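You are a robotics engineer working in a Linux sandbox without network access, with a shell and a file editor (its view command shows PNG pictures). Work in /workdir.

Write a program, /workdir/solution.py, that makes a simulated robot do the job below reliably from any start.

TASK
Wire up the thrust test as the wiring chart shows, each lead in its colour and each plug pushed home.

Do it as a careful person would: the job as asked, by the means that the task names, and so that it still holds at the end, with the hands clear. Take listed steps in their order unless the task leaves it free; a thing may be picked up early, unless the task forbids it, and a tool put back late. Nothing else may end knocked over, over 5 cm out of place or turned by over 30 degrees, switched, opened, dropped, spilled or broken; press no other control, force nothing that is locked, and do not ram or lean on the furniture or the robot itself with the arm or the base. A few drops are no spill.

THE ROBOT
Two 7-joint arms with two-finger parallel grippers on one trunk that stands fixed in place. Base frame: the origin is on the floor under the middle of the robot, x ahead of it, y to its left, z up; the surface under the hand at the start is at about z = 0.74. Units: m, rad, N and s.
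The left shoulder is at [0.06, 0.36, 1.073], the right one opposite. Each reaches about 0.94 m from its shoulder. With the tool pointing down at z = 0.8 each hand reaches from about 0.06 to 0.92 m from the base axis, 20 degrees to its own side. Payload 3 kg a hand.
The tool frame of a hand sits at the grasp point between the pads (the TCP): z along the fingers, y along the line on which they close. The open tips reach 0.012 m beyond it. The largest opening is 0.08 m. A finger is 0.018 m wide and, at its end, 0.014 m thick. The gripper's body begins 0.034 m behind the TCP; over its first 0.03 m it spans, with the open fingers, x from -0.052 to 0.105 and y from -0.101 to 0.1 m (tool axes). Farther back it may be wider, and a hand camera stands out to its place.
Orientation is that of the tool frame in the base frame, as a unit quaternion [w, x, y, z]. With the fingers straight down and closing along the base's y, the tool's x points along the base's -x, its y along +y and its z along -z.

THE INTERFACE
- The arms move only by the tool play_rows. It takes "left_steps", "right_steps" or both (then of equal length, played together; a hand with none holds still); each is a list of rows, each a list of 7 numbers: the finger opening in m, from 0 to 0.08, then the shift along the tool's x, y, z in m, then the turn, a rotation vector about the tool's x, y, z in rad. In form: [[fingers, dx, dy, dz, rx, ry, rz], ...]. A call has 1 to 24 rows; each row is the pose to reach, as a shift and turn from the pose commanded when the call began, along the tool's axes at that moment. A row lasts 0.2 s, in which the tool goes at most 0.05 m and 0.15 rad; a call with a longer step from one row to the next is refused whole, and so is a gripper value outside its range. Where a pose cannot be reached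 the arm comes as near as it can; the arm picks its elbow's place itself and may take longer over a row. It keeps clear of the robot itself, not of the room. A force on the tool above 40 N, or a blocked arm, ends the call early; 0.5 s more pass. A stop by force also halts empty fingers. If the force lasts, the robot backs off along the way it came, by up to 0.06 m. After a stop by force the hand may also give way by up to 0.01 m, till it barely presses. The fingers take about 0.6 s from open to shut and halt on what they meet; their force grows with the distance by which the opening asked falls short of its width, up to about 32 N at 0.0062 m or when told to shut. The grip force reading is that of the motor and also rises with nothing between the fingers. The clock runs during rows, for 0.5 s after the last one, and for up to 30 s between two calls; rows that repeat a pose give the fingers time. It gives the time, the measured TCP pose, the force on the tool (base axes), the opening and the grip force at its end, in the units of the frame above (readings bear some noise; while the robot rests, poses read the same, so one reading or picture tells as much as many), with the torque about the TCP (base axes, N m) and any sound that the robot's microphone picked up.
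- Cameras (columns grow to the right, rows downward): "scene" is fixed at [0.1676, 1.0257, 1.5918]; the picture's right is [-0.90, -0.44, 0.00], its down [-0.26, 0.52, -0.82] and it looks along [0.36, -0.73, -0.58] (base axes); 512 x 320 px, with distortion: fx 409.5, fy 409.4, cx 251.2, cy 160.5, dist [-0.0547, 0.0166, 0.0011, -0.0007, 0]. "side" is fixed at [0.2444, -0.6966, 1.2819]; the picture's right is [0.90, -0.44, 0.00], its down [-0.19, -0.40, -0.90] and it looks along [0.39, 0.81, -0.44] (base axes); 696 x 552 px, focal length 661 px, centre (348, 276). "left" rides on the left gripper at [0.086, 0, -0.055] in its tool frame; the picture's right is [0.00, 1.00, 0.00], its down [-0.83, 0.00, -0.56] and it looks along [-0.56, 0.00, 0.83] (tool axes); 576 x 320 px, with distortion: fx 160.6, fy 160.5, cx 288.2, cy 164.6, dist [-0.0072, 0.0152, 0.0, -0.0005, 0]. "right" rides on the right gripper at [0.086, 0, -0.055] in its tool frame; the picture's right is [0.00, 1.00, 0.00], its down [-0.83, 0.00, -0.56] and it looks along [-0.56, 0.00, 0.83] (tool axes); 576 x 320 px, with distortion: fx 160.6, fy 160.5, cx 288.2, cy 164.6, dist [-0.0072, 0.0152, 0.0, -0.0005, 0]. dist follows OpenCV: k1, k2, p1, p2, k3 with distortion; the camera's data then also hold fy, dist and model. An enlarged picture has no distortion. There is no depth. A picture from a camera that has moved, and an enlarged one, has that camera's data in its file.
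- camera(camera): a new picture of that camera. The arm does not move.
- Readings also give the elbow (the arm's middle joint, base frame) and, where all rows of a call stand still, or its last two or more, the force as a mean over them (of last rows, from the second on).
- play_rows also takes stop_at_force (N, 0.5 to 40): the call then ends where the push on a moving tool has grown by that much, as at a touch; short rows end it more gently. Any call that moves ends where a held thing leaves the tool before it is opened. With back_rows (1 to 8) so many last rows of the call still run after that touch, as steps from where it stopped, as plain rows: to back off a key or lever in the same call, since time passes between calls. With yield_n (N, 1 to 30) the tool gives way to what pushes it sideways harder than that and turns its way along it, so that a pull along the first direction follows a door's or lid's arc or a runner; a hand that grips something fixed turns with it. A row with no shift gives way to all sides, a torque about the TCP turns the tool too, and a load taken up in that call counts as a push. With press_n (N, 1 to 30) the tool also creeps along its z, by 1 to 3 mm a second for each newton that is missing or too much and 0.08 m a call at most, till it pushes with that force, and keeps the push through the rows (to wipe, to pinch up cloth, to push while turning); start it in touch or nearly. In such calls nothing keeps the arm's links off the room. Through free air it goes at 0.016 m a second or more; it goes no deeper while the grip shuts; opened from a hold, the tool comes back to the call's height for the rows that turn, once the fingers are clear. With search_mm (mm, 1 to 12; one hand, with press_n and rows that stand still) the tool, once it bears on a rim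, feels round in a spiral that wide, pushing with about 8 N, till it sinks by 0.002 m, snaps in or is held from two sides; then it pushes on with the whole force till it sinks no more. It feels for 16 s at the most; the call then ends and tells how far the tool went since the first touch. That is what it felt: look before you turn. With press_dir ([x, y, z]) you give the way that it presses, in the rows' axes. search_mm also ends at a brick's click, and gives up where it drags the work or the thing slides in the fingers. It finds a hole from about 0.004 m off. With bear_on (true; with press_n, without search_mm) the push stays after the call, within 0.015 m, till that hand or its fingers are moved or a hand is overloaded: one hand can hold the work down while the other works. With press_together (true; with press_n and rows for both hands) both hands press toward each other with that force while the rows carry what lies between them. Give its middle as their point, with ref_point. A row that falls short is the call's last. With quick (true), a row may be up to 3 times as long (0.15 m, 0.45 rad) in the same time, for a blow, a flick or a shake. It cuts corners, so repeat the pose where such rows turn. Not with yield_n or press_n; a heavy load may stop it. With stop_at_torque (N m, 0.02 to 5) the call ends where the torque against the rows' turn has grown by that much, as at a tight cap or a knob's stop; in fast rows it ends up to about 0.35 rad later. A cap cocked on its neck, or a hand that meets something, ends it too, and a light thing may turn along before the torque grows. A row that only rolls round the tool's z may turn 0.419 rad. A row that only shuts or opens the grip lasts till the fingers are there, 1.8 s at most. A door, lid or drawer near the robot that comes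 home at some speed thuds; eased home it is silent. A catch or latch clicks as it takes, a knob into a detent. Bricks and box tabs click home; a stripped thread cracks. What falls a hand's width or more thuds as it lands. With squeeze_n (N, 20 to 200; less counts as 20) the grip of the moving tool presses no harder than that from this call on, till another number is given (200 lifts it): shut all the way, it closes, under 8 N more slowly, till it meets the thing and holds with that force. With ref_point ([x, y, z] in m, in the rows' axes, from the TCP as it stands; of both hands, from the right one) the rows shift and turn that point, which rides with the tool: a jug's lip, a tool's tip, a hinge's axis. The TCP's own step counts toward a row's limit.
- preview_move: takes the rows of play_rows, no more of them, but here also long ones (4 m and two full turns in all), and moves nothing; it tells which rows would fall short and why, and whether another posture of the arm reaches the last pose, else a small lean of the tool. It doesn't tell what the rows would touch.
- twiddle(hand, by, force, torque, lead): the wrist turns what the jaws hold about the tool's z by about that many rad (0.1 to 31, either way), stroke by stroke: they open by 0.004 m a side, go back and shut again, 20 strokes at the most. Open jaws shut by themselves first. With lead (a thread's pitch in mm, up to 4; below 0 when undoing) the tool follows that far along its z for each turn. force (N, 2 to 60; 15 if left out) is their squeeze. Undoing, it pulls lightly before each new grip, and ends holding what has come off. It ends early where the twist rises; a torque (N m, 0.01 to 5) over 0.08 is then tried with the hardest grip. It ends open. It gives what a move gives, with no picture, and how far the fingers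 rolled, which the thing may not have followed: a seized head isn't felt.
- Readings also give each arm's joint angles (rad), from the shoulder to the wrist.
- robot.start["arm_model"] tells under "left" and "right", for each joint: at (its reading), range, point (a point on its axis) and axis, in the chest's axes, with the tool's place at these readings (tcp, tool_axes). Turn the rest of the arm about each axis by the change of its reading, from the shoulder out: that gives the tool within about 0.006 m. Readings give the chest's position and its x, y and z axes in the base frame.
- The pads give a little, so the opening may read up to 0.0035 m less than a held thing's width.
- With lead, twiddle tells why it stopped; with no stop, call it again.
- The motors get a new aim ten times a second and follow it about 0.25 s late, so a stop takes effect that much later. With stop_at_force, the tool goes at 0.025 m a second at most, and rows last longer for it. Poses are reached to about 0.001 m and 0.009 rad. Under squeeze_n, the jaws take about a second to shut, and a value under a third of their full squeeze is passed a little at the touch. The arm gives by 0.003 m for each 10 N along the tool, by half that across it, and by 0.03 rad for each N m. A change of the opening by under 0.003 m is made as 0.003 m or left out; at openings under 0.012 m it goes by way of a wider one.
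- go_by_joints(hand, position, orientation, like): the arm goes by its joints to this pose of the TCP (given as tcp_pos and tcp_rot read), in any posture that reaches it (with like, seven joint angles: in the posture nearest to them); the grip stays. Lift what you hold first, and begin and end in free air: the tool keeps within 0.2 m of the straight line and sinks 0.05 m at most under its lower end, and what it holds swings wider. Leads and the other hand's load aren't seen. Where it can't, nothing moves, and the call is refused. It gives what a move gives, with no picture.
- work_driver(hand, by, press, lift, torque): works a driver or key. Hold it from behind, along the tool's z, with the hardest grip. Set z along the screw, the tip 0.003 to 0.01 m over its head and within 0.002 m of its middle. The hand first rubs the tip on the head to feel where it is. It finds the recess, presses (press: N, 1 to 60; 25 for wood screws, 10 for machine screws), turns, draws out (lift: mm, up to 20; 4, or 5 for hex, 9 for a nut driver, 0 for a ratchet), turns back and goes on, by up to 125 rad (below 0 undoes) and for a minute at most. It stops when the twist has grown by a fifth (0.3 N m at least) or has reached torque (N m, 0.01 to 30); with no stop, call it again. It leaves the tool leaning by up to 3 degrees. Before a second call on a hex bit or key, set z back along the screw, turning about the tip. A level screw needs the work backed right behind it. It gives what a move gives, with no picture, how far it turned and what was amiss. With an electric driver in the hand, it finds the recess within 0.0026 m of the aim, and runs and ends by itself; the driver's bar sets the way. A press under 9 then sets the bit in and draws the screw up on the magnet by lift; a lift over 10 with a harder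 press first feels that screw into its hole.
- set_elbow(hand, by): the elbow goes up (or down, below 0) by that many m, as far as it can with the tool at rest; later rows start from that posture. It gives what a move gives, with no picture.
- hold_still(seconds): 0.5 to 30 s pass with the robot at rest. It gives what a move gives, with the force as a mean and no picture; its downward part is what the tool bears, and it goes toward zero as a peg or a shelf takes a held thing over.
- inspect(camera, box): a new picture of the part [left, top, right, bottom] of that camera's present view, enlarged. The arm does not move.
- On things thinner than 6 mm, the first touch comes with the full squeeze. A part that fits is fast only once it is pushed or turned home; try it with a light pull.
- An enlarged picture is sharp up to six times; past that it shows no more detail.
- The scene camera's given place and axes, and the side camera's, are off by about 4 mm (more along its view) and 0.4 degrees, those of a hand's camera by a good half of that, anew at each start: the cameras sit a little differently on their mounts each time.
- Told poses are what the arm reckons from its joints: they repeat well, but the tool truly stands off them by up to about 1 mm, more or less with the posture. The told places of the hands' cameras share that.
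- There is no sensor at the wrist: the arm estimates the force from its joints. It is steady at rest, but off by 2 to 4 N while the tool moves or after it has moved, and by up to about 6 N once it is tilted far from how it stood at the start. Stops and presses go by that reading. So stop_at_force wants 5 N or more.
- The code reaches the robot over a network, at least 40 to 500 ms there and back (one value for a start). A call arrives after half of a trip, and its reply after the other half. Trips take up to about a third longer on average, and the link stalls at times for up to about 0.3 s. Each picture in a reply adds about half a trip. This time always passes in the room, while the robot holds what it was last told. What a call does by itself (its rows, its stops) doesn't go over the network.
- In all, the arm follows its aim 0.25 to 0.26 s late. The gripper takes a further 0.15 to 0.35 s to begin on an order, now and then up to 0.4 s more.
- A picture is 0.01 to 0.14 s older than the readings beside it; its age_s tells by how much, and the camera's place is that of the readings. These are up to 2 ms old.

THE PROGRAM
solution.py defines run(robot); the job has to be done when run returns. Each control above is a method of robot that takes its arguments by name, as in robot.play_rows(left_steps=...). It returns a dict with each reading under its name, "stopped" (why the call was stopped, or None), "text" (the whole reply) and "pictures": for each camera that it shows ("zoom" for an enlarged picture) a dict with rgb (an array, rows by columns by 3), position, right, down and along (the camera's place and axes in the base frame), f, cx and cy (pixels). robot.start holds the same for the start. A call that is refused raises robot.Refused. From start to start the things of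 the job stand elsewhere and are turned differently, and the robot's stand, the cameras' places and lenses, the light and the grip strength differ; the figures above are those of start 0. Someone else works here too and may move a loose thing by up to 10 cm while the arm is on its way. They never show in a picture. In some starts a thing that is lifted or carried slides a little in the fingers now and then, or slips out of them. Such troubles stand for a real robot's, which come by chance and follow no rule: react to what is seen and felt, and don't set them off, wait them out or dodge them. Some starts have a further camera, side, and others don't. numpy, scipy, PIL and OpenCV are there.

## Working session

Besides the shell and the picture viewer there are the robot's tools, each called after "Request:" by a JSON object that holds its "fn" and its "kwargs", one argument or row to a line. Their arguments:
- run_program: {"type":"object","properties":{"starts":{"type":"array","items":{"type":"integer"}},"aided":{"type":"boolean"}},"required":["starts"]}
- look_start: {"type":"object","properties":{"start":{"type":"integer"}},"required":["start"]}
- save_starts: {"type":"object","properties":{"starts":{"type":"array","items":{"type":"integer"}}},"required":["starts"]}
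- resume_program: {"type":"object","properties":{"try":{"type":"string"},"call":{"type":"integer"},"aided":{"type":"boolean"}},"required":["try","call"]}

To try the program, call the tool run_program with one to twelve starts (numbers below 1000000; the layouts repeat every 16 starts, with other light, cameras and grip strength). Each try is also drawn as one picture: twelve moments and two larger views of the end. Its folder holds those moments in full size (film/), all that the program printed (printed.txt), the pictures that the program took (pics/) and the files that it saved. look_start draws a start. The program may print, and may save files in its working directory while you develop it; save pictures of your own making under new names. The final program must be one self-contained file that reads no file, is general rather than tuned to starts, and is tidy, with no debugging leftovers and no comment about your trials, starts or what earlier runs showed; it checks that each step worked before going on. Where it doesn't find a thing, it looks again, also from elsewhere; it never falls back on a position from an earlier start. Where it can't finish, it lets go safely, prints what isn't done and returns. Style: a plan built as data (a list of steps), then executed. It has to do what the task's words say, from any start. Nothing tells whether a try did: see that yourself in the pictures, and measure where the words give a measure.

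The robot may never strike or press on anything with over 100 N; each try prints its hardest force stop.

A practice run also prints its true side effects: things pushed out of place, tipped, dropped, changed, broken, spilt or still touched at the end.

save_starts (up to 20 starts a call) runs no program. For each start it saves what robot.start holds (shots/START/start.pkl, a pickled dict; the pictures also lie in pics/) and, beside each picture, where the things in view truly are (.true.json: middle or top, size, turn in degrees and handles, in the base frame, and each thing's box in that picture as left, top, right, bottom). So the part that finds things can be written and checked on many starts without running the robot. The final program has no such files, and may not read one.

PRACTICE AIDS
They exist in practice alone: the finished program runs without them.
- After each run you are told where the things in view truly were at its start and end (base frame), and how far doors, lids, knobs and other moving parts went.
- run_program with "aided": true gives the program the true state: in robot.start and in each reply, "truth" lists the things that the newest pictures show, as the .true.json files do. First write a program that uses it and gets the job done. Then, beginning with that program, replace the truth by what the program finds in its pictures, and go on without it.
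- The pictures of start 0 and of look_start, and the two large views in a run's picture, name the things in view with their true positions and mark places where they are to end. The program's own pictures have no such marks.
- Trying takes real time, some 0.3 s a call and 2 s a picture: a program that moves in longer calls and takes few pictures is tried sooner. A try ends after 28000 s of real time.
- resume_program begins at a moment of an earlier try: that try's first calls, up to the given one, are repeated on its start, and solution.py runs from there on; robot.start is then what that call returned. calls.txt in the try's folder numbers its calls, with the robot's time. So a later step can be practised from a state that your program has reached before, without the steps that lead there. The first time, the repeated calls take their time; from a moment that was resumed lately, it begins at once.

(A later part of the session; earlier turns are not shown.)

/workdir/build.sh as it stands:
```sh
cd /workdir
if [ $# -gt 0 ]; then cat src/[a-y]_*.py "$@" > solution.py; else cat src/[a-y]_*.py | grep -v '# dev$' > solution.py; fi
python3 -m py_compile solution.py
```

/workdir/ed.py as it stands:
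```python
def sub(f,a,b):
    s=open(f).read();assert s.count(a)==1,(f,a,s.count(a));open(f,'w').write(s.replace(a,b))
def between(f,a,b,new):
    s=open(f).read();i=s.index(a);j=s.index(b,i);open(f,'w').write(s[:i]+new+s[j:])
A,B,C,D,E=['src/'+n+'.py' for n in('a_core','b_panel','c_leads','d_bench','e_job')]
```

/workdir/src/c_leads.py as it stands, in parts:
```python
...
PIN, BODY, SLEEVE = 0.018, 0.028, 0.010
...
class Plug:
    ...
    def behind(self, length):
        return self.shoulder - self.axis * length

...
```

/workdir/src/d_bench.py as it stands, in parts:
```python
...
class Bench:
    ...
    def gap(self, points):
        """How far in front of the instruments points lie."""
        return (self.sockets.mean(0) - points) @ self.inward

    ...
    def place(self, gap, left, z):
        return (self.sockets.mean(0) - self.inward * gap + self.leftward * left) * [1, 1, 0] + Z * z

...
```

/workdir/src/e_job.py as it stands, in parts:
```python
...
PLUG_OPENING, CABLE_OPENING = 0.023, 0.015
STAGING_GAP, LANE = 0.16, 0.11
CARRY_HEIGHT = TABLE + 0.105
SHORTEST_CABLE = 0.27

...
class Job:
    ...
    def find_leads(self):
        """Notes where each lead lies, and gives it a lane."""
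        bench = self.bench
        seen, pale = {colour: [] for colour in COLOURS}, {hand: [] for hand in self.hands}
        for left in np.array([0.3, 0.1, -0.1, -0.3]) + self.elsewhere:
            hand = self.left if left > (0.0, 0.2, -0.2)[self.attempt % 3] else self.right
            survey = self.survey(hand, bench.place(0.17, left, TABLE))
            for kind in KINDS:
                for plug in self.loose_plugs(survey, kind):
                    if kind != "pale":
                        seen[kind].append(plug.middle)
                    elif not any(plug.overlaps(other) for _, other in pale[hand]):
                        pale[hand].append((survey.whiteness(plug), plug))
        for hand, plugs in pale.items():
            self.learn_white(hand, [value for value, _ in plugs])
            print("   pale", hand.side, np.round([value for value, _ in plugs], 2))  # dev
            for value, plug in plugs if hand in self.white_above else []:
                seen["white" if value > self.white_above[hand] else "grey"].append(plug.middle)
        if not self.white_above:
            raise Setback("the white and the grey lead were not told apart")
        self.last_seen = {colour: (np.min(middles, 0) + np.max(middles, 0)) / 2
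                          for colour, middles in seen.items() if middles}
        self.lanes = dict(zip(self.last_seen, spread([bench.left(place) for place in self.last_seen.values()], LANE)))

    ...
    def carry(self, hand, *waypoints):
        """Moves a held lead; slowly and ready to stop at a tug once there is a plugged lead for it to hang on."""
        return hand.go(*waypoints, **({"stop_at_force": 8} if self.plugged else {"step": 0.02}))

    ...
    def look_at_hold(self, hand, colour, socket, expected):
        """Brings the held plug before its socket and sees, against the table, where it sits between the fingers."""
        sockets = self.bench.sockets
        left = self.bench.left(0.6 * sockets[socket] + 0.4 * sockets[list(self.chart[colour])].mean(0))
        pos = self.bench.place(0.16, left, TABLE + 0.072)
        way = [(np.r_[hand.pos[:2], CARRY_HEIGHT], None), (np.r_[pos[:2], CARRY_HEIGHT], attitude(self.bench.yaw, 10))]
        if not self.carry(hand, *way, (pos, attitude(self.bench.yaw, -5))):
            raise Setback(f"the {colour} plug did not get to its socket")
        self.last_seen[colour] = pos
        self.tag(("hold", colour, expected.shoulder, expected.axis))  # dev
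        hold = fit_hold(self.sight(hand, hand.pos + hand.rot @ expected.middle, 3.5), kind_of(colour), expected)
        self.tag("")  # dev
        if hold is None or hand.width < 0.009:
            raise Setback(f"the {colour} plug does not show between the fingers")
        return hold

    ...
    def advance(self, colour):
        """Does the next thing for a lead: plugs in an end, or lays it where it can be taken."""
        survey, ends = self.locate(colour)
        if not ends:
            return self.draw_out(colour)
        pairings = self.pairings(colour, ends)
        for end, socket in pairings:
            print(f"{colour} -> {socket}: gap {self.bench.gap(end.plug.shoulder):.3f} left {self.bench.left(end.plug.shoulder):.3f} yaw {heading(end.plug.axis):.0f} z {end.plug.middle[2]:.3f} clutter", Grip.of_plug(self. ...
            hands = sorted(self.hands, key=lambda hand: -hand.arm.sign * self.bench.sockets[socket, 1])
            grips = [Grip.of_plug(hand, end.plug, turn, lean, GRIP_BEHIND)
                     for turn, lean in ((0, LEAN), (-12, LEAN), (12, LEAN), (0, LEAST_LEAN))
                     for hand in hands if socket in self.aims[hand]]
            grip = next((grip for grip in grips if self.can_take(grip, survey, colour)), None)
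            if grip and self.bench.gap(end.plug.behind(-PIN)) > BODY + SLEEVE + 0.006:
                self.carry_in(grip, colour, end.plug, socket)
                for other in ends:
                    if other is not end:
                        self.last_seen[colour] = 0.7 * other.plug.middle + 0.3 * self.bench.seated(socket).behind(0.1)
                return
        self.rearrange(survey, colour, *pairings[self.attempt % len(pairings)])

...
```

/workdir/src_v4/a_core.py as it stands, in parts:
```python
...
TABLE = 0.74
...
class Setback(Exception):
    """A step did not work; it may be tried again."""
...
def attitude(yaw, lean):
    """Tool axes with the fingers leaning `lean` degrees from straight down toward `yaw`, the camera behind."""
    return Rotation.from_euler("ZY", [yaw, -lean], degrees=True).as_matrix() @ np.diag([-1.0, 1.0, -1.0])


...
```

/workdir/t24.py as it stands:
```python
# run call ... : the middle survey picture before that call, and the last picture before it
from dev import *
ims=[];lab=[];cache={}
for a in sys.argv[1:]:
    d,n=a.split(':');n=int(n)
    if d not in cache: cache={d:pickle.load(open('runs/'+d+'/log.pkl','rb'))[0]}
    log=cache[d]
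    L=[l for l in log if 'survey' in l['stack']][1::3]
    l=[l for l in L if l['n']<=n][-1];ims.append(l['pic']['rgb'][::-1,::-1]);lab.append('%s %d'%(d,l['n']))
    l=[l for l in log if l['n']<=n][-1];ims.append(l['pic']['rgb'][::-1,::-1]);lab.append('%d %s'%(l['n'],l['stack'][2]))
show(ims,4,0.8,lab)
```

```bash
cd /workdir && cat > /tmp/e4.py <<'EOF'
from ed import *
between(E,"        sockets = self.bench.sockets\n        left = self.bench.left(0.6","        self.last_seen[colour] = pos\n",'''        bench = self.bench
        left = bench.left(0.6 * bench.sockets[socket] + 0.4 * bench.sockets[list(self.chart[colour])].mean(0))
        pos = bench.place(0.16, left, TABLE + 0.072)
        lifted = hand.pos + Z * 0.014
        free = lifted - bench.inward * max(0.0, CLEAR_GAP - bench.gap(lifted))
        way = [(lifted, None), (free, None), (np.r_[free[:2], CARRY_HEIGHT], None),
               (np.r_[pos[:2], CARRY_HEIGHT], attitude(bench.yaw, 10)), (pos, attitude(bench.yaw, -5))]
        if not self.carry(hand, *way):
            raise Setback(f"the {colour} plug did not get to its socket")
''')
sub(E,"STAGING_GAP, LANE = 0.16, 0.11\n","STAGING_GAP, LANE = 0.16, 0.11\nCLEAR_GAP = 0.085  # From this far out, a held plug's pin rises past the plugs in the sockets.\n")
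sub(E,"            if grip and self.bench.gap(end.plug.behind(-PIN)) > BODY + SLEEVE + 0.006:\n","            if grip:\n")
EOF
PYTHONPATH=. python3 /tmp/e4.py; grep -n "def look_at_hold" -A22 src/e_job.py; for s in 24 30 31 33 34; do grep -B3 "Setback: the fingers closed\|Setback: the hand met" runs/017_start$s/notes.txt | grep -v "seat\|pale" | cut -c1-150; echo; done
```

```text
512:    def look_at_hold(self, hand, colour, socket, expected):
513-        """Brings the held plug before its socket and sees, against the table, where it sits between the fingers."""
514-        bench = self.bench
515-        left = bench.left(0.6 * bench.sockets[socket] + 0.4 * bench.sockets[list(self.chart[colour])].mean(0))
516-        pos = bench.place(0.16, left, TABLE + 0.072)
517-        lifted = hand.pos + Z * 0.014
518-        free = lifted - bench.inward * max(0.0, CLEAR_GAP - bench.gap(lifted))
519-        way = [(lifted, None), (free, None), (np.r_[free[:2], CARRY_HEIGHT], None),
520-               (np.r_[pos[:2], CARRY_HEIGHT], attitude(bench.yaw, 10)), (pos, attitude(bench.yaw, -5))]
521-        if not self.carry(hand, *way):
522-            raise Setback(f"the {colour} plug did not get to its socket")
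523-        self.last_seen[colour] = pos
524-        self.tag(("hold", colour, expected.shoulder, expected.axis))  # dev
525-        hold = fit_hold(self.sight(hand, hand.pos + hand.rot @ expected.middle, 3.5), kind_of(colour), expected)
526-        self.tag("")  # dev
527-        if hold is None or hand.width < 0.009:
528-            raise Setback(f"the {colour} plug does not show between the fingers")
529-        return hold
530-
531-    def push(self, hand, socket, home, rot):
532-        """Pushes slowly, in stages that allow for the arm's give, until the plug has clicked and stands at its stop."""
533-        for beyond, force in ((0.003, 20), (0.0055, 28), (0.008, 37)):
534-            was_home = self.plugged[socket] == HOME
[234 419s]    rearrange behind 0.058 clutter 0 cost 0.58 by [ 0.     0.04  -0.004] turn 0 -> gap 0.169 left -0.347 yaw -83
[238 433s] Setback: the fingers closed to 12.0 mm at the grey lead.
--
[342 630s]    rearrange behind 0.050 clutter 0 cost 0.73 by [-0.047  0.045 -0.003] turn 24 -> gap 0.212 left -0.107 yaw -44
[346 646s] Setback: the fingers closed to 4.8 mm at the white lead.
--
[427 822s] yellow -> 4: gap 0.174 left 0.050 yaw 74 z 0.744 clutter 0.0439453125
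[427 822s]    rearrange behind 0.017 clutter 0 cost 0.05 by [ 0.021 -0.013 -0.004] turn -114 -> gap 0.140 left 0.021 yaw 0
[432 831s]    close 0.65
[434 836s] Setback: the hand met something on its way down to the yellow lead.
--
[482 911s]    rearrange behind 0.058 clutter 0 cost 0.82 by [ 0.001 -0.04  -0.007] turn 52 -> gap 0.132 left 0.090 yaw 88
[486 927s] Setback: the fingers closed to 6.0 mm at the yellow lead.
--
[682 1330s]    rearrange behind 0.058 clutter 0 cost 0.56 by [-0.008 -0.039 -0.003] turn 0 -> gap 0.159 left 0.334 yaw 64
[686 1343s] Setback: the fingers closed to 5.6 mm at the black lead.

[255 382s]    rearrange behind 0.066 clutter 0 cost 0.66 by [-0.063  0.015 -0.006] turn 0 -> gap 0.170 left -0.323 yaw -3
[259 394s] Setback: the fingers closed to 6.1 mm at the grey lead.
--
[493 823s]    rearrange behind 0.050 clutter 0 cost 0.63 by [-0.015 -0.037 -0.003] turn 0 -> gap 0.178 left -0.034 yaw 70
[497 835s] Setback: the fingers closed to 12.2 mm at the yellow lead.

[179 284s] grey -> 11: gap 0.179 left -0.266 yaw -2 z 0.743 clutter 153.0
[179 284s]    rearrange behind 0.027 clutter 21 cost 0.53 by [ 0.079 -0.025 -0.005] turn 3 -> gap 0.100 left -0.290 yaw 0
[184 294s]    close 0.45
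[186 298s] Setback: the hand met something on its way down to the grey lead.
--
[258 423s] grey -> 11: gap 0.188 left -0.263 yaw 62 z 0.746 clutter 317.25
[258 423s]    rearrange behind -0.012 clutter 32 cost 0.88 by [ 0.054 -0.078 -0.001] turn -96 -> gap 0.140 left -0.330 yaw 0
[263 431s]    close 0.49
[265 435s] Setback: the hand met something on its way down to the grey lead.
--
[304 508s] grey -> 11: gap 0.147 left -0.381 yaw 36 z 0.748 clutter 350.45068359375
[304 508s]    rearrange behind -0.012 clutter 35 cost 0.88 by [ 0.01   0.164 -0.001] turn -55 -> gap 0.140 left -0.210 yaw 0
[309 515s]    close 0.49
[311 519s] Setback: the hand met something on its way down to the grey lead.
--
[318 526s] grey -> 11: gap 0.146 left -0.382 yaw 36 z 0.748 clutter 324.0
[318 526s]    rearrange behind -0.012 clutter 20 cost 1.19 by [ 0.009  0.145 -0.004] turn -55 -> gap 0.140 left -0.230 yaw 0
[323 532s]    close 0.53
[325 536s] Setback: the hand met something on its way down to the grey lead.
--
[617 1128s] blue -> 6: gap 0.129 left -0.284 yaw -32 z 0.749 clutter 139.5
[617 1128s]    rearrange behind -0.012 clutter 19 cost 0.60 by [-0.03   0.245 -0.005] turn 49 -> gap 0.160 left -0.045 yaw 0
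[622 1135s]    close 0.66
[624 1140s] Setback: the hand met something on its way down to the blue lead.
--
[692 1244s]    rearrange behind 0.058 clutter 0 cost 0.74 by [-0.058 -0.03  -0.007] turn 22 -> gap 0.216 left -0.049 yaw 60
[696 1257s] Setback: the fingers closed to 6.1 mm at the blue lead.

[477 780s]    rearrange behind 0.058 clutter 0 cost 0.48 by [-0.04  -0.004 -0.004] turn 0 -> gap 0.152 left -0.001 yaw 2
[481 795s] Setback: the fingers closed to 5.5 mm at the yellow lead.
--
[660 1110s]    rearrange behind 0.058 clutter 0 cost 0.82 by [-0.024 -0.032 -0.003] turn -36 -> gap 0.222 left 0.277 yaw 38
[664 1123s] Setback: the fingers closed to 5.3 mm at the black lead.

[457 886s]    rearrange behind 0.058 clutter 0 cost 0.68 by [-0.015 -0.037 -0.003] turn 0 -> gap 0.188 left 0.013 yaw 86
[461 899s] Setback: the fingers closed to 6.0 mm at the yellow lead.
--
[655 1329s]    rearrange behind 0.050 clutter 0 cost 0.54 by [-0.002 -0.04  -0.003] turn 0 -> gap 0.170 left 0.300 yaw 71
[659 1342s] Setback: the fingers closed to 12.0 mm at the black lead.
--
[759 1532s]    rearrange behind 0.058 clutter 0 cost 0.63 by [-0.021  0.034 -0.006] turn 18 -> gap 0.176 left 0.137 yaw -53
[763 1545s] Setback: the fingers closed to 12.0 mm at the red lead.
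```

```bash
cd /workdir && sed -n 1,50p runs/017_start31/notes.txt | grep -v pale | cut -c1-170; python3 t24.py 017_start31:75 017_start31:184 017_start31:193 017_start31:209 017_start31:263 017_start31:309 017_start31:323 017_start31:340
```

```text
[75 92s] grey pull back 0.123 aside -0.070 at 40 of 71, best 40
[91 123s] blue pull back 0.101 aside 0.029 at 34 of 69, best 35
[107 153s] white pull back 0.102 aside 0.031 at 45 of 90, best 45
[130 195s] red pull back 0.127 aside 0.022 at 33 of 70, best 33
[146 224s] green pull back 0.036 aside -0.010 at 41 of 80, best 41
[162 253s] black pull back 0.095 aside 0.053 at 33 of 69, best 33
[179 284s] grey -> 11: gap 0.179 left -0.266 yaw -2 z 0.743 clutter 153.0
[179 284s]    rearrange behind 0.027 clutter 21 cost 0.53 by [ 0.079 -0.025 -0.005] turn 3 -> gap 0.100 left -0.290 yaw 0
[184 294s]    close 0.45
[186 298s] Setback: the hand met something on its way down to the grey lead.
[193 308s] grey -> 11: gap 0.181 left -0.268 yaw -4 z 0.746 clutter 155.25
[193 308s]    rearrange behind 0.050 clutter 0 cost 1.16 by [-0.025 -0.06  -0.007] turn 61 -> gap 0.226 left -0.282 yaw 56
[209 335s] grey -> 13: gap 0.182 left -0.354 yaw 13 z 0.746 clutter 0.0
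[214 342s]    close 0.80
[220 357s] EXP drop grey 13
[222 362s] Setback: dropped on purpose.
[232 375s] grey -> 13: gap 0.069 left -0.323 yaw 35 z 0.748 clutter 0.03515625
[237 382s]    close 0.61
[242 392s]    lean 22.3 hold [-15.7   0.   15.9] fingers 8.5
[245 401s]    touch 8.4 [ 3. -1.  2.] 
[246 404s]    push 3.4 [ 1. -2.  3.]  True
[247 407s]    push -0.7 [-15.  -2.   4.] snap False
[248 409s]    push -3.7 [-29.  -4.   6.] snap False
[258 423s] grey -> 11: gap 0.188 left -0.263 yaw 62 z 0.746 clutter 317.25
[258 423s]    rearrange behind -0.012 clutter 32 cost 0.88 by [ 0.054 -0.078 -0.001] turn -96 -> gap 0.140 left -0.330 yaw 0
[263 431s]    close 0.49
[265 435s] Setback: the hand met something on its way down to the grey lead.
[272 443s] grey -> 11: gap 0.187 left -0.262 yaw 65 z 0.747 clutter 335.25
[272 443s]    rearrange behind 0.162 clutter 0 cost 1.20 by [ 0.082 -0.048 -0.003] turn 25 -> gap 0.162 left -0.329 yaw 90
[288 475s] grey -> 11: gap 0.155 left -0.317 yaw 103 z 0.748 clutter 315.0
[288 475s]    rearrange behind 0.050 clutter 2 cost 1.32 by [-0.043 -0.049 -0.004] turn -41 -> gap 0.164 left -0.372 yaw 62
[304 508s] grey -> 11: gap 0.147 left -0.381 yaw 36 z 0.748 clutter 350.45068359375
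[304 508s]    rearrange behind -0.012 clutter 35 cost 0.88 by [ 0.01   0.164 -0.001] turn -55 -> gap 0.140 left -0.210 yaw 0
[309 515s]    close 0.49
[311 519s] Setback: the hand met something on its way down to the grey lead.
[318 526s] grey -> 11: gap 0.146 left -0.382 yaw 36 z 0.748 clutter 324.0
[318 526s]    rearrange behind -0.012 clutter 20 cost 1.19 by [ 0.009  0.145 -0.004] turn -55 -> gap 0.140 left -0.230 yaw 0
```

View /workdir/v/a.png

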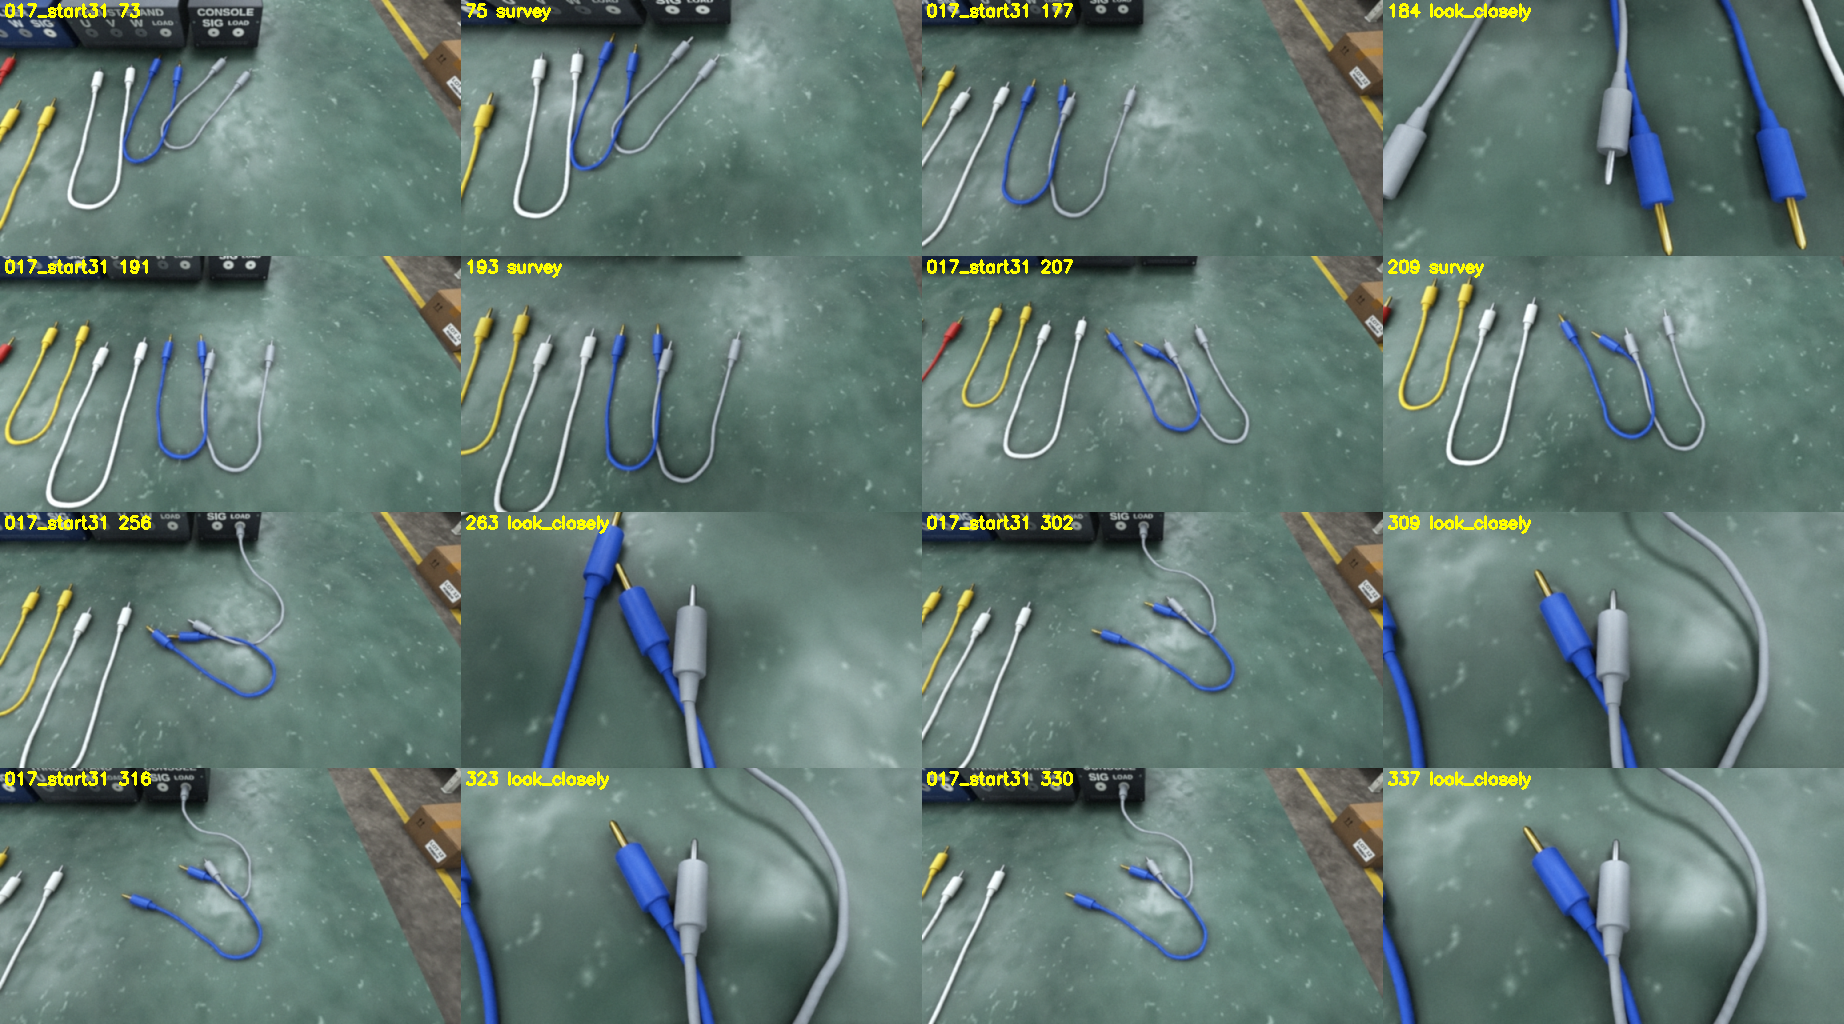

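```bash
cd /workdir && bash build.sh && cp solution.py sol_v5.py && grep -n "dev\b\|print(\|open(\|tag" solution.py; awk 'length>120' solution.py | wc -l; wc -l solution.py; tail -60 solution.py; df -h /workdir | tail -1
```

```text
1411:        """Pushes slowly, in stages that allow for the arm's give, until the plug has clicked and stands at its stop."""
1613:            print(f"Setback: {setback}.")
1625:    print("Not done: " + "; ".join(undone) + "." if undone else "All plugs are home.")
0
1625 solution.py
                self.lay_down(hand)
        for hand in self.hands:
            self.let_go(hand)

    def clear(self):
        for hand in self.hands:
            self.park(hand)

    def left_undone(self):
        if not self.chart:
            return ["no lead is plugged in"]
        return [f"the {colour} plug is not home in {SOCKETS[k]}"
                for colour in COLOURS for k in self.chart[colour] if self.plugged.get(k) != HOME]


@dataclass
class Step:
    """A step of the job, how often it is tried, and whether the job ends if it fails."""
    action: object
    arguments: tuple = ()
    tries: int = 3
    vital: bool = False


# Grey goes first: once it is in, any light plug that still lies loose is white.
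WIRING = [
    *[Step(Job.wire, (colour,), tries=6) for colour in ("grey", "white", "yellow", "blue", "black", "red", "green")],
    *[Step(Job.check, (socket,)) for socket in range(len(SOCKETS))],
]
PLAN = [
    *[Step(Job.calibrate, (side,), tries=5, vital=True) for side in ("right", "left")],
    Step(Job.find_instruments, tries=5, vital=True),
    *[Step(Job.measure_sockets, (side,), tries=5, vital=True) for side in ("right", "left")],
    Step(Job.study_chart, tries=8, vital=True),
    Step(Job.find_leads, tries=5, vital=True),
    *[Step(Job.pull_back, (colour,)) for colour in ("grey", "blue", "white", "yellow", "red", "green", "black")],
    *WIRING * 3,
]


def carry_out(job, step, refused):
    """Tries a step until it works or its tries are used up."""
    for job.attempt in range(step.tries):
        try:
            step.action(job, *step.arguments)
            return True
        except (Setback, ValueError, refused) as setback:
            print(f"Setback: {setback}.")
            job.recover()
    return False


def run(robot):
    job = Job(robot)
    for step in PLAN:
        if not carry_out(job, step, robot.Refused) and step.vital:
            break
    job.clear()
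    undone = job.left_undone()
    print("Not done: " + "; ".join(undone) + "." if undone else "All plugs are home.")
/dev/vda        252G   11G   72G  13% /
```

Request:
{"fn": "run_program", "kwargs": {
  "starts": [2000,2001,2002,2003,2004,2005]
}}

```text
start 2000: the program ran to its end; ended at 1691 s after 793 calls; force stops 0; side effects: none; picture: runs/018_start2000/film.png
truly, at the start (base frame, m): black lead middle [0.502, 0.347, 0.743]; black plug middle [0.577, 0.41, 0.746], turned -65.0 degrees; black plug middle [0.598, 0.362, 0.746], turned -65.0 degrees; green lead middle [0.492, 0.231, 0.742]; green plug middle [0.57, 0.304, 0.746], turned -60.0 degrees; green plug middle [0.595, 0.259, 0.746], turned -60.0 degrees; red lead middle [0.601, 0.221, 0.745]; red plug middle [0.701, 0.223, 0.746], turned -113.0 degrees; red plug middle [0.681, 0.175, 0.746], turned -113.0 degrees; yellow lead middle [0.55, 0.067, 0.742]; yellow plug middle [0.648, 0.098, 0.746], turned -87.0 degrees; yellow plug middle [0.65, 0.046, 0.746], turned -87.0 degrees; white lead middle [0.557, -0.029, 0.742]; white plug middle [0.664, 0.01, 0.746], turned -83.0 degrees; white plug middle [0.671, -0.042, 0.746], turned -83.0 degrees; blue lead middle [0.591, -0.152, 0.743]
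truly, at the end (base frame, m): black lead middle [0.664, 0.314, 0.762]; black plug middle [0.75, 0.383, 0.78], turned -90.0 degrees; black plug middle [0.75, 0.259, 0.78], turned -90.0 degrees; green lead middle [0.676, 0.044, 0.768]; green plug middle [0.75, 0.173, 0.78], turned -90.0 degrees; green plug middle [0.75, -0.072, 0.78], turned -90.0 degrees; red lead middle [0.662, 0.364, 0.766]; red plug middle [0.75, 0.426, 0.78], turned -90.0 degrees; red plug middle [0.75, 0.302, 0.78], turned -89.0 degrees; yellow lead middle [0.671, 0.111, 0.761]; yellow plug middle [0.75, 0.216, 0.78], turned -90.0 degrees; yellow plug middle [0.75, 0.014, 0.78], turned -90.0 degrees; white lead middle [0.672, -0.055, 0.763]; white plug middle [0.748, 0.087, 0.78], turned -89.0 degrees; white plug middle [0.748, -0.198, 0.78], turned -90.0 degrees; blue lead middle [0.667, 0.053, 0.762]
Setback: the red plug sits askew in the fingers.
All plugs are home.

start 2001: the program ran to its end; ended at 1544 s after 686 calls; force stops 0; side effects: none; picture: runs/018_start2001/film.png
truly, at the start (base frame, m): black lead middle [0.504, 0.344, 0.744]; black plug middle [0.567, 0.416, 0.746], turned -54.0 degrees; black plug middle [0.591, 0.384, 0.747], turned -50.0 degrees; green lead middle [0.532, 0.306, 0.744]; green plug middle [0.64, 0.306, 0.746], turned -103.0 degrees; green plug middle [0.625, 0.258, 0.746], turned -105.0 degrees; red lead middle [0.502, 0.194, 0.743]; red plug middle [0.6, 0.199, 0.746], turned -103.0 degrees; red plug middle [0.588, 0.148, 0.746], turned -103.0 degrees; yellow lead middle [0.636, 0.036, 0.746]; yellow plug middle [0.706, 0.104, 0.746], turned -54.0 degrees; yellow plug middle [0.737, 0.062, 0.746], turned -54.0 degrees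; white lead middle [0.533, 0.021, 0.742]; white plug middle [0.646, -0.002, 0.746], turned -114.0 degrees; white plug middle [0.624, -0.049, 0.746], turned -114.0 degrees; blue lead middle [0.636, -0.151, 0.743]
truly, at the end (base frame, m): black lead middle [0.665, 0.311, 0.762]; black plug middle [0.75, 0.383, 0.78], turned -90.0 degrees; black plug middle [0.75, 0.259, 0.78], turned -90.0 degrees; green lead middle [0.676, 0.046, 0.767]; green plug middle [0.75, 0.173, 0.78], turned -90.0 degrees; green plug middle [0.75, -0.072, 0.78], turned -90.0 degrees; red lead middle [0.664, 0.369, 0.761]; red plug middle [0.75, 0.426, 0.78], turned -90.0 degrees; red plug middle [0.75, 0.302, 0.78], turned -90.0 degrees; yellow lead middle [0.671, 0.115, 0.762]; yellow plug middle [0.75, 0.216, 0.78], turned -90.0 degrees; yellow plug middle [0.75, 0.014, 0.78], turned -90.0 degrees; white lead middle [0.672, -0.055, 0.763]; white plug middle [0.748, 0.087, 0.78], turned -89.0 degrees; white plug middle [0.748, -0.199, 0.78], turned -90.0 degrees; blue lead middle [0.667, 0.054, 0.762]
All plugs are home.

start 2002: the program ran to its end; ended at 1977 s after 1222 calls; force stops 6, the hardest at 43 N; side effects: none; picture: runs/018_start2002/film.png
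truly, at the start (base frame, m): black lead middle [0.643, 0.389, 0.743]; black plug middle [0.713, 0.456, 0.746], turned -61.0 degrees; black plug middle [0.739, 0.41, 0.746], turned -64.0 degrees; green lead middle [0.655, 0.342, 0.745]; green plug middle [0.764, 0.326, 0.746], turned -109.0 degrees; green plug middle [0.74, 0.283, 0.746], turned -109.0 degrees; red lead middle [0.598, 0.192, 0.743]; red plug middle [0.685, 0.233, 0.746], turned -80.0 degrees; red plug middle [0.694, 0.182, 0.746], turned -80.0 degrees; yellow lead middle [0.612, 0.079, 0.742]; yellow plug middle [0.703, 0.124, 0.746], turned -79.0 degrees; yellow plug middle [0.714, 0.073, 0.746], turned -79.0 degrees; white lead middle [0.63, -0.024, 0.742]; white plug middle [0.73, 0.03, 0.746], turned -75.0 degrees; white plug middle [0.744, -0.02, 0.746], turned -75.0 degrees; blue lead middle [0.621, -0.101, 0.743]
truly, at the end (base frame, m): black lead middle [0.714, 0.313, 0.762]; black plug middle [0.8, 0.383, 0.78], turned -90.0 degrees; black plug middle [0.8, 0.259, 0.78], turned -90.0 degrees; green lead middle [0.769, 0.076, 0.779]; green plug middle [0.8, 0.173, 0.78], turned 89.0 degrees; green plug middle [0.8, -0.071, 0.78], turned 89.0 degrees; red lead middle [0.713, 0.368, 0.763]; red plug middle [0.8, 0.426, 0.78], turned -90.0 degrees; red plug middle [0.8, 0.302, 0.78], turned -90.0 degrees; yellow lead middle [0.72, 0.112, 0.762]; yellow plug middle [0.8, 0.216, 0.78], turned -90.0 degrees; yellow plug middle [0.8, 0.014, 0.78], turned -90.0 degrees; white lead middle [0.722, -0.056, 0.763]; white plug middle [0.798, 0.087, 0.78], turned -89.0 degrees; white plug middle [0.798, -0.199, 0.78], turned -90.0 degrees; blue lead middle [0.717, 0.054, 0.763]
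Setback: the black plug sits askew in the fingers.
Setback: the green lead cannot be taken anywhere.
Setback: the green lead cannot be taken anywhere.
Not done: the green plug is not home in controller V.

start 2003: the program ran to its end; ended at 1406 s after 677 calls; force stops 1, the hardest at 42 N; side effects: none; picture: runs/018_start2003/film.png
truly, at the start (base frame, m): black lead middle [0.651, 0.309, 0.743]; black plug middle [0.726, 0.371, 0.746], turned -65.0 degrees; black plug middle [0.747, 0.324, 0.746], turned -65.0 degrees; green lead middle [0.613, 0.226, 0.742]; green plug middle [0.71, 0.273, 0.746], turned -78.0 degrees; green plug middle [0.72, 0.222, 0.746], turned -78.0 degrees; red lead middle [0.671, 0.148, 0.743]; red plug middle [0.763, 0.179, 0.746], turned -87.0 degrees; red plug middle [0.766, 0.127, 0.746], turned -87.0 degrees; yellow lead middle [0.654, 0.075, 0.742]; yellow plug middle [0.754, 0.055, 0.746], turned -116.0 degrees; yellow plug middle [0.732, 0.008, 0.746], turned -116.0 degrees; white lead middle [0.637, -0.067, 0.742]; white plug middle [0.751, -0.052, 0.746], turned -96.0 degrees; white plug middle [0.745, -0.104, 0.746], turned -96.0 degrees; blue lead middle [0.639, -0.196, 0.743]
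truly, at the end (base frame, m): black lead middle [0.715, 0.263, 0.762]; black plug middle [0.8, 0.333, 0.78], turned -90.0 degrees; black plug middle [0.8, 0.209, 0.78], turned -90.0 degrees; green lead middle [0.725, -0.005, 0.768]; green plug middle [0.8, 0.123, 0.78], turned -90.0 degrees; green plug middle [0.8, -0.122, 0.78], turned -90.0 degrees; red lead middle [0.713, 0.319, 0.763]; red plug middle [0.8, 0.376, 0.78], turned -90.0 degrees; red plug middle [0.8, 0.252, 0.78], turned -90.0 degrees; yellow lead middle [0.72, 0.063, 0.761]; yellow plug middle [0.8, 0.166, 0.78], turned -90.0 degrees; yellow plug middle [0.8, -0.036, 0.78], turned -90.0 degrees; white lead middle [0.722, -0.106, 0.764]; white plug middle [0.798, 0.037, 0.78], turned -89.0 degrees; white plug middle [0.798, -0.249, 0.78], turned -90.0 degrees; blue lead middle [0.72, 0.007, 0.763]
All plugs are home.

start 2004: the program ran to its end; ended at 1962 s after 1205 calls; force stops 9, the hardest at 51 N; side effects: none; picture: runs/018_start2004/film.png
truly, at the start (base frame, m): black lead middle [0.629, 0.33, 0.743]; black plug middle [0.724, 0.349, 0.746], turned -94.0 degrees; black plug middle [0.72, 0.298, 0.746], turned -94.0 degrees; green lead middle [0.597, 0.189, 0.742]; green plug middle [0.688, 0.245, 0.746], turned -73.0 degrees; green plug middle [0.704, 0.195, 0.746], turned -73.0 degrees; red lead middle [0.664, 0.104, 0.743]; red plug middle [0.761, 0.112, 0.746], turned -101.0 degrees; red plug middle [0.751, 0.061, 0.746], turned -101.0 degrees; yellow lead middle [0.641, -0.009, 0.742]; yellow plug middle [0.742, 0.007, 0.746], turned -96.0 degrees; yellow plug middle [0.736, -0.045, 0.746], turned -96.0 degrees; white lead middle [0.627,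 -0.122, 0.743]; white plug middle [0.735, -0.087, 0.746], turned -81.0 degrees; white plug middle [0.741, -0.133, 0.746], turned -92.0 degrees; blue lead middle [0.611, -0.142, 0.745]
truly, at the end (base frame, m): black lead middle [0.713, 0.217, 0.76]; black plug middle [0.8, 0.283, 0.78], turned -90.0 degrees; black plug middle [0.8, 0.159, 0.78], turned -90.0 degrees; green lead middle [0.727, -0.054, 0.763]; green plug middle [0.797, 0.073, 0.78], turned -89.0 degrees; green plug middle [0.8, -0.172, 0.78], turned -90.0 degrees; red lead middle [0.713, 0.269, 0.762]; red plug middle [0.8, 0.326, 0.78], turned -90.0 degrees; red plug middle [0.8, 0.202, 0.78], turned -90.0 degrees; yellow lead middle [0.722, 0.016, 0.76]; yellow plug middle [0.8, 0.116, 0.78], turned -90.0 degrees; yellow plug middle [0.8, -0.086, 0.78], turned -90.0 degrees; white lead middle [0.726, -0.152, 0.761]; white plug middle [0.798, -0.013, 0.78], turned -90.0 degrees; white plug middle [0.798, -0.298, 0.78], turned -91.0 degrees; blue lead middle [0.79, 0.038, 0.805]
Setback: the blue lead cannot be taken anywhere.
Setback: the blue lead cannot be taken anywhere.
Setback: the blue lead cannot be taken anywhere.
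Setback: the blue lead cannot be taken anywhere.
Setback: the hand met something on its way down to the blue lead.
Setback: the blue lead cannot be taken anywhere.
Setback: the blue lead cannot be taken anywhere.
Setback: the blue lead cannot be taken anywhere.
Setback: the blue lead cannot be taken anywhere.
Setback: the blue lead cannot be taken anywhere.
Setback: the blue lead cannot be taken anywhere.
Setback: the blue lead cannot be taken anywhere.
Setback: the blue lead cannot be taken anywhere.
Setback: the blue lead cannot be taken anywhere.
Setback: the blue lead cannot be taken anywhere.
Setback: the blue lead cannot be taken anywhere.
Setback: the blue lead cannot be taken anywhere.
Setback: the blue lead cannot be taken anywhere.
Not done: the green plug is not home in controller V; the blue plug is not home in stand V.

start 2005: the program ran to its end; ended at 1373 s after 662 calls; force stops 0; side effects: none; picture: runs/018_start2005/film.png
truly, at the start (base frame, m): black lead middle [0.573, 0.358, 0.743]; black plug middle [0.669, 0.372, 0.746], turned -97.0 degrees; black plug middle [0.663, 0.32, 0.746], turned -97.0 degrees; green lead middle [0.575, 0.211, 0.742]; green plug middle [0.67, 0.259, 0.746], turned -77.0 degrees; green plug middle [0.682, 0.208, 0.746], turned -77.0 degrees; red lead middle [0.657, 0.177, 0.744]; red plug middle [0.755, 0.197, 0.746], turned -104.0 degrees; red plug middle [0.742, 0.147, 0.746], turned -104.0 degrees; yellow lead middle [0.615, 0.001, 0.742]; yellow plug middle [0.706, 0.054, 0.746], turned -70.0 degrees; yellow plug middle [0.715, 0.004, 0.746], turned -74.0 degrees; white lead middle [0.621, -0.072, 0.742]; white plug middle [0.731, -0.04, 0.746], turned -84.0 degrees; white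 plug middle [0.735, -0.091, 0.746], turned -87.0 degrees; blue lead middle [0.607, -0.136, 0.744]
truly, at the end (base frame, m): black lead middle [0.713, 0.268, 0.761]; black plug middle [0.8, 0.333, 0.78], turned -90.0 degrees; black plug middle [0.8, 0.209, 0.78], turned -90.0 degrees; green lead middle [0.726, -0.005, 0.767]; green plug middle [0.8, 0.123, 0.78], turned -90.0 degrees; green plug middle [0.8, -0.122, 0.78], turned -90.0 degrees; red lead middle [0.714, 0.31, 0.764]; red plug middle [0.8, 0.376, 0.78], turned -90.0 degrees; red plug middle [0.8, 0.252, 0.78], turned -91.0 degrees; yellow lead middle [0.72, 0.062, 0.761]; yellow plug middle [0.8, 0.166, 0.78], turned -90.0 degrees; yellow plug middle [0.8, -0.036, 0.78], turned -90.0 degrees; white lead middle [0.723, -0.105, 0.76]; white plug middle [0.798, 0.037, 0.78], turned -89.0 degrees; white plug middle [0.798, -0.248, 0.78], turned -90.0 degrees; blue lead middle [0.72, 0.008, 0.762]
All plugs are home.
```

```bash
cd /workdir; ls runs/018_start2004 runs/018_start2004/pics | head -20; head -20 runs/018_start2004/calls.txt | cut -c1-250; cat runs/018_start2002/printed.txt | cut -c1-200
```

```text
runs/018_start2004:
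calls.txt
film
film.png
pics
printed.txt
solution.py

runs/018_start2004/pics:
000_left.json
000_left.png
000_right.json
000_right.png
000_scene.json
000_scene.png
000_side.json
000_side.png
003_zoom.json
003_zoom.png
007_zoom.json
1 1.7 s go_by_joints
2 2.7 s go_by_joints
3 2.7 s inspect
4 4.7 s go_by_joints
5 7.1 s go_by_joints
6 7.2 s inspect
7 10.1 s go_by_joints
8 10.1 s inspect
9 10.2 s inspect
10 12.5 s go_by_joints
11 15.2 s go_by_joints
12 15.3 s inspect
13 15.4 s inspect
14 20.9 s go_by_joints
15 22.0 s play_rows
16 22.1 s inspect
17 23.2 s play_rows
18 23.3 s inspect
19 24.3 s play_rows
20 24.4 s inspect
Setback: the black plug sits askew in the fingers.
Setback: the green lead cannot be taken anywhere.
Setback: the green lead cannot be taken anywhere.
Not done: the green plug is not home in controller V.
```

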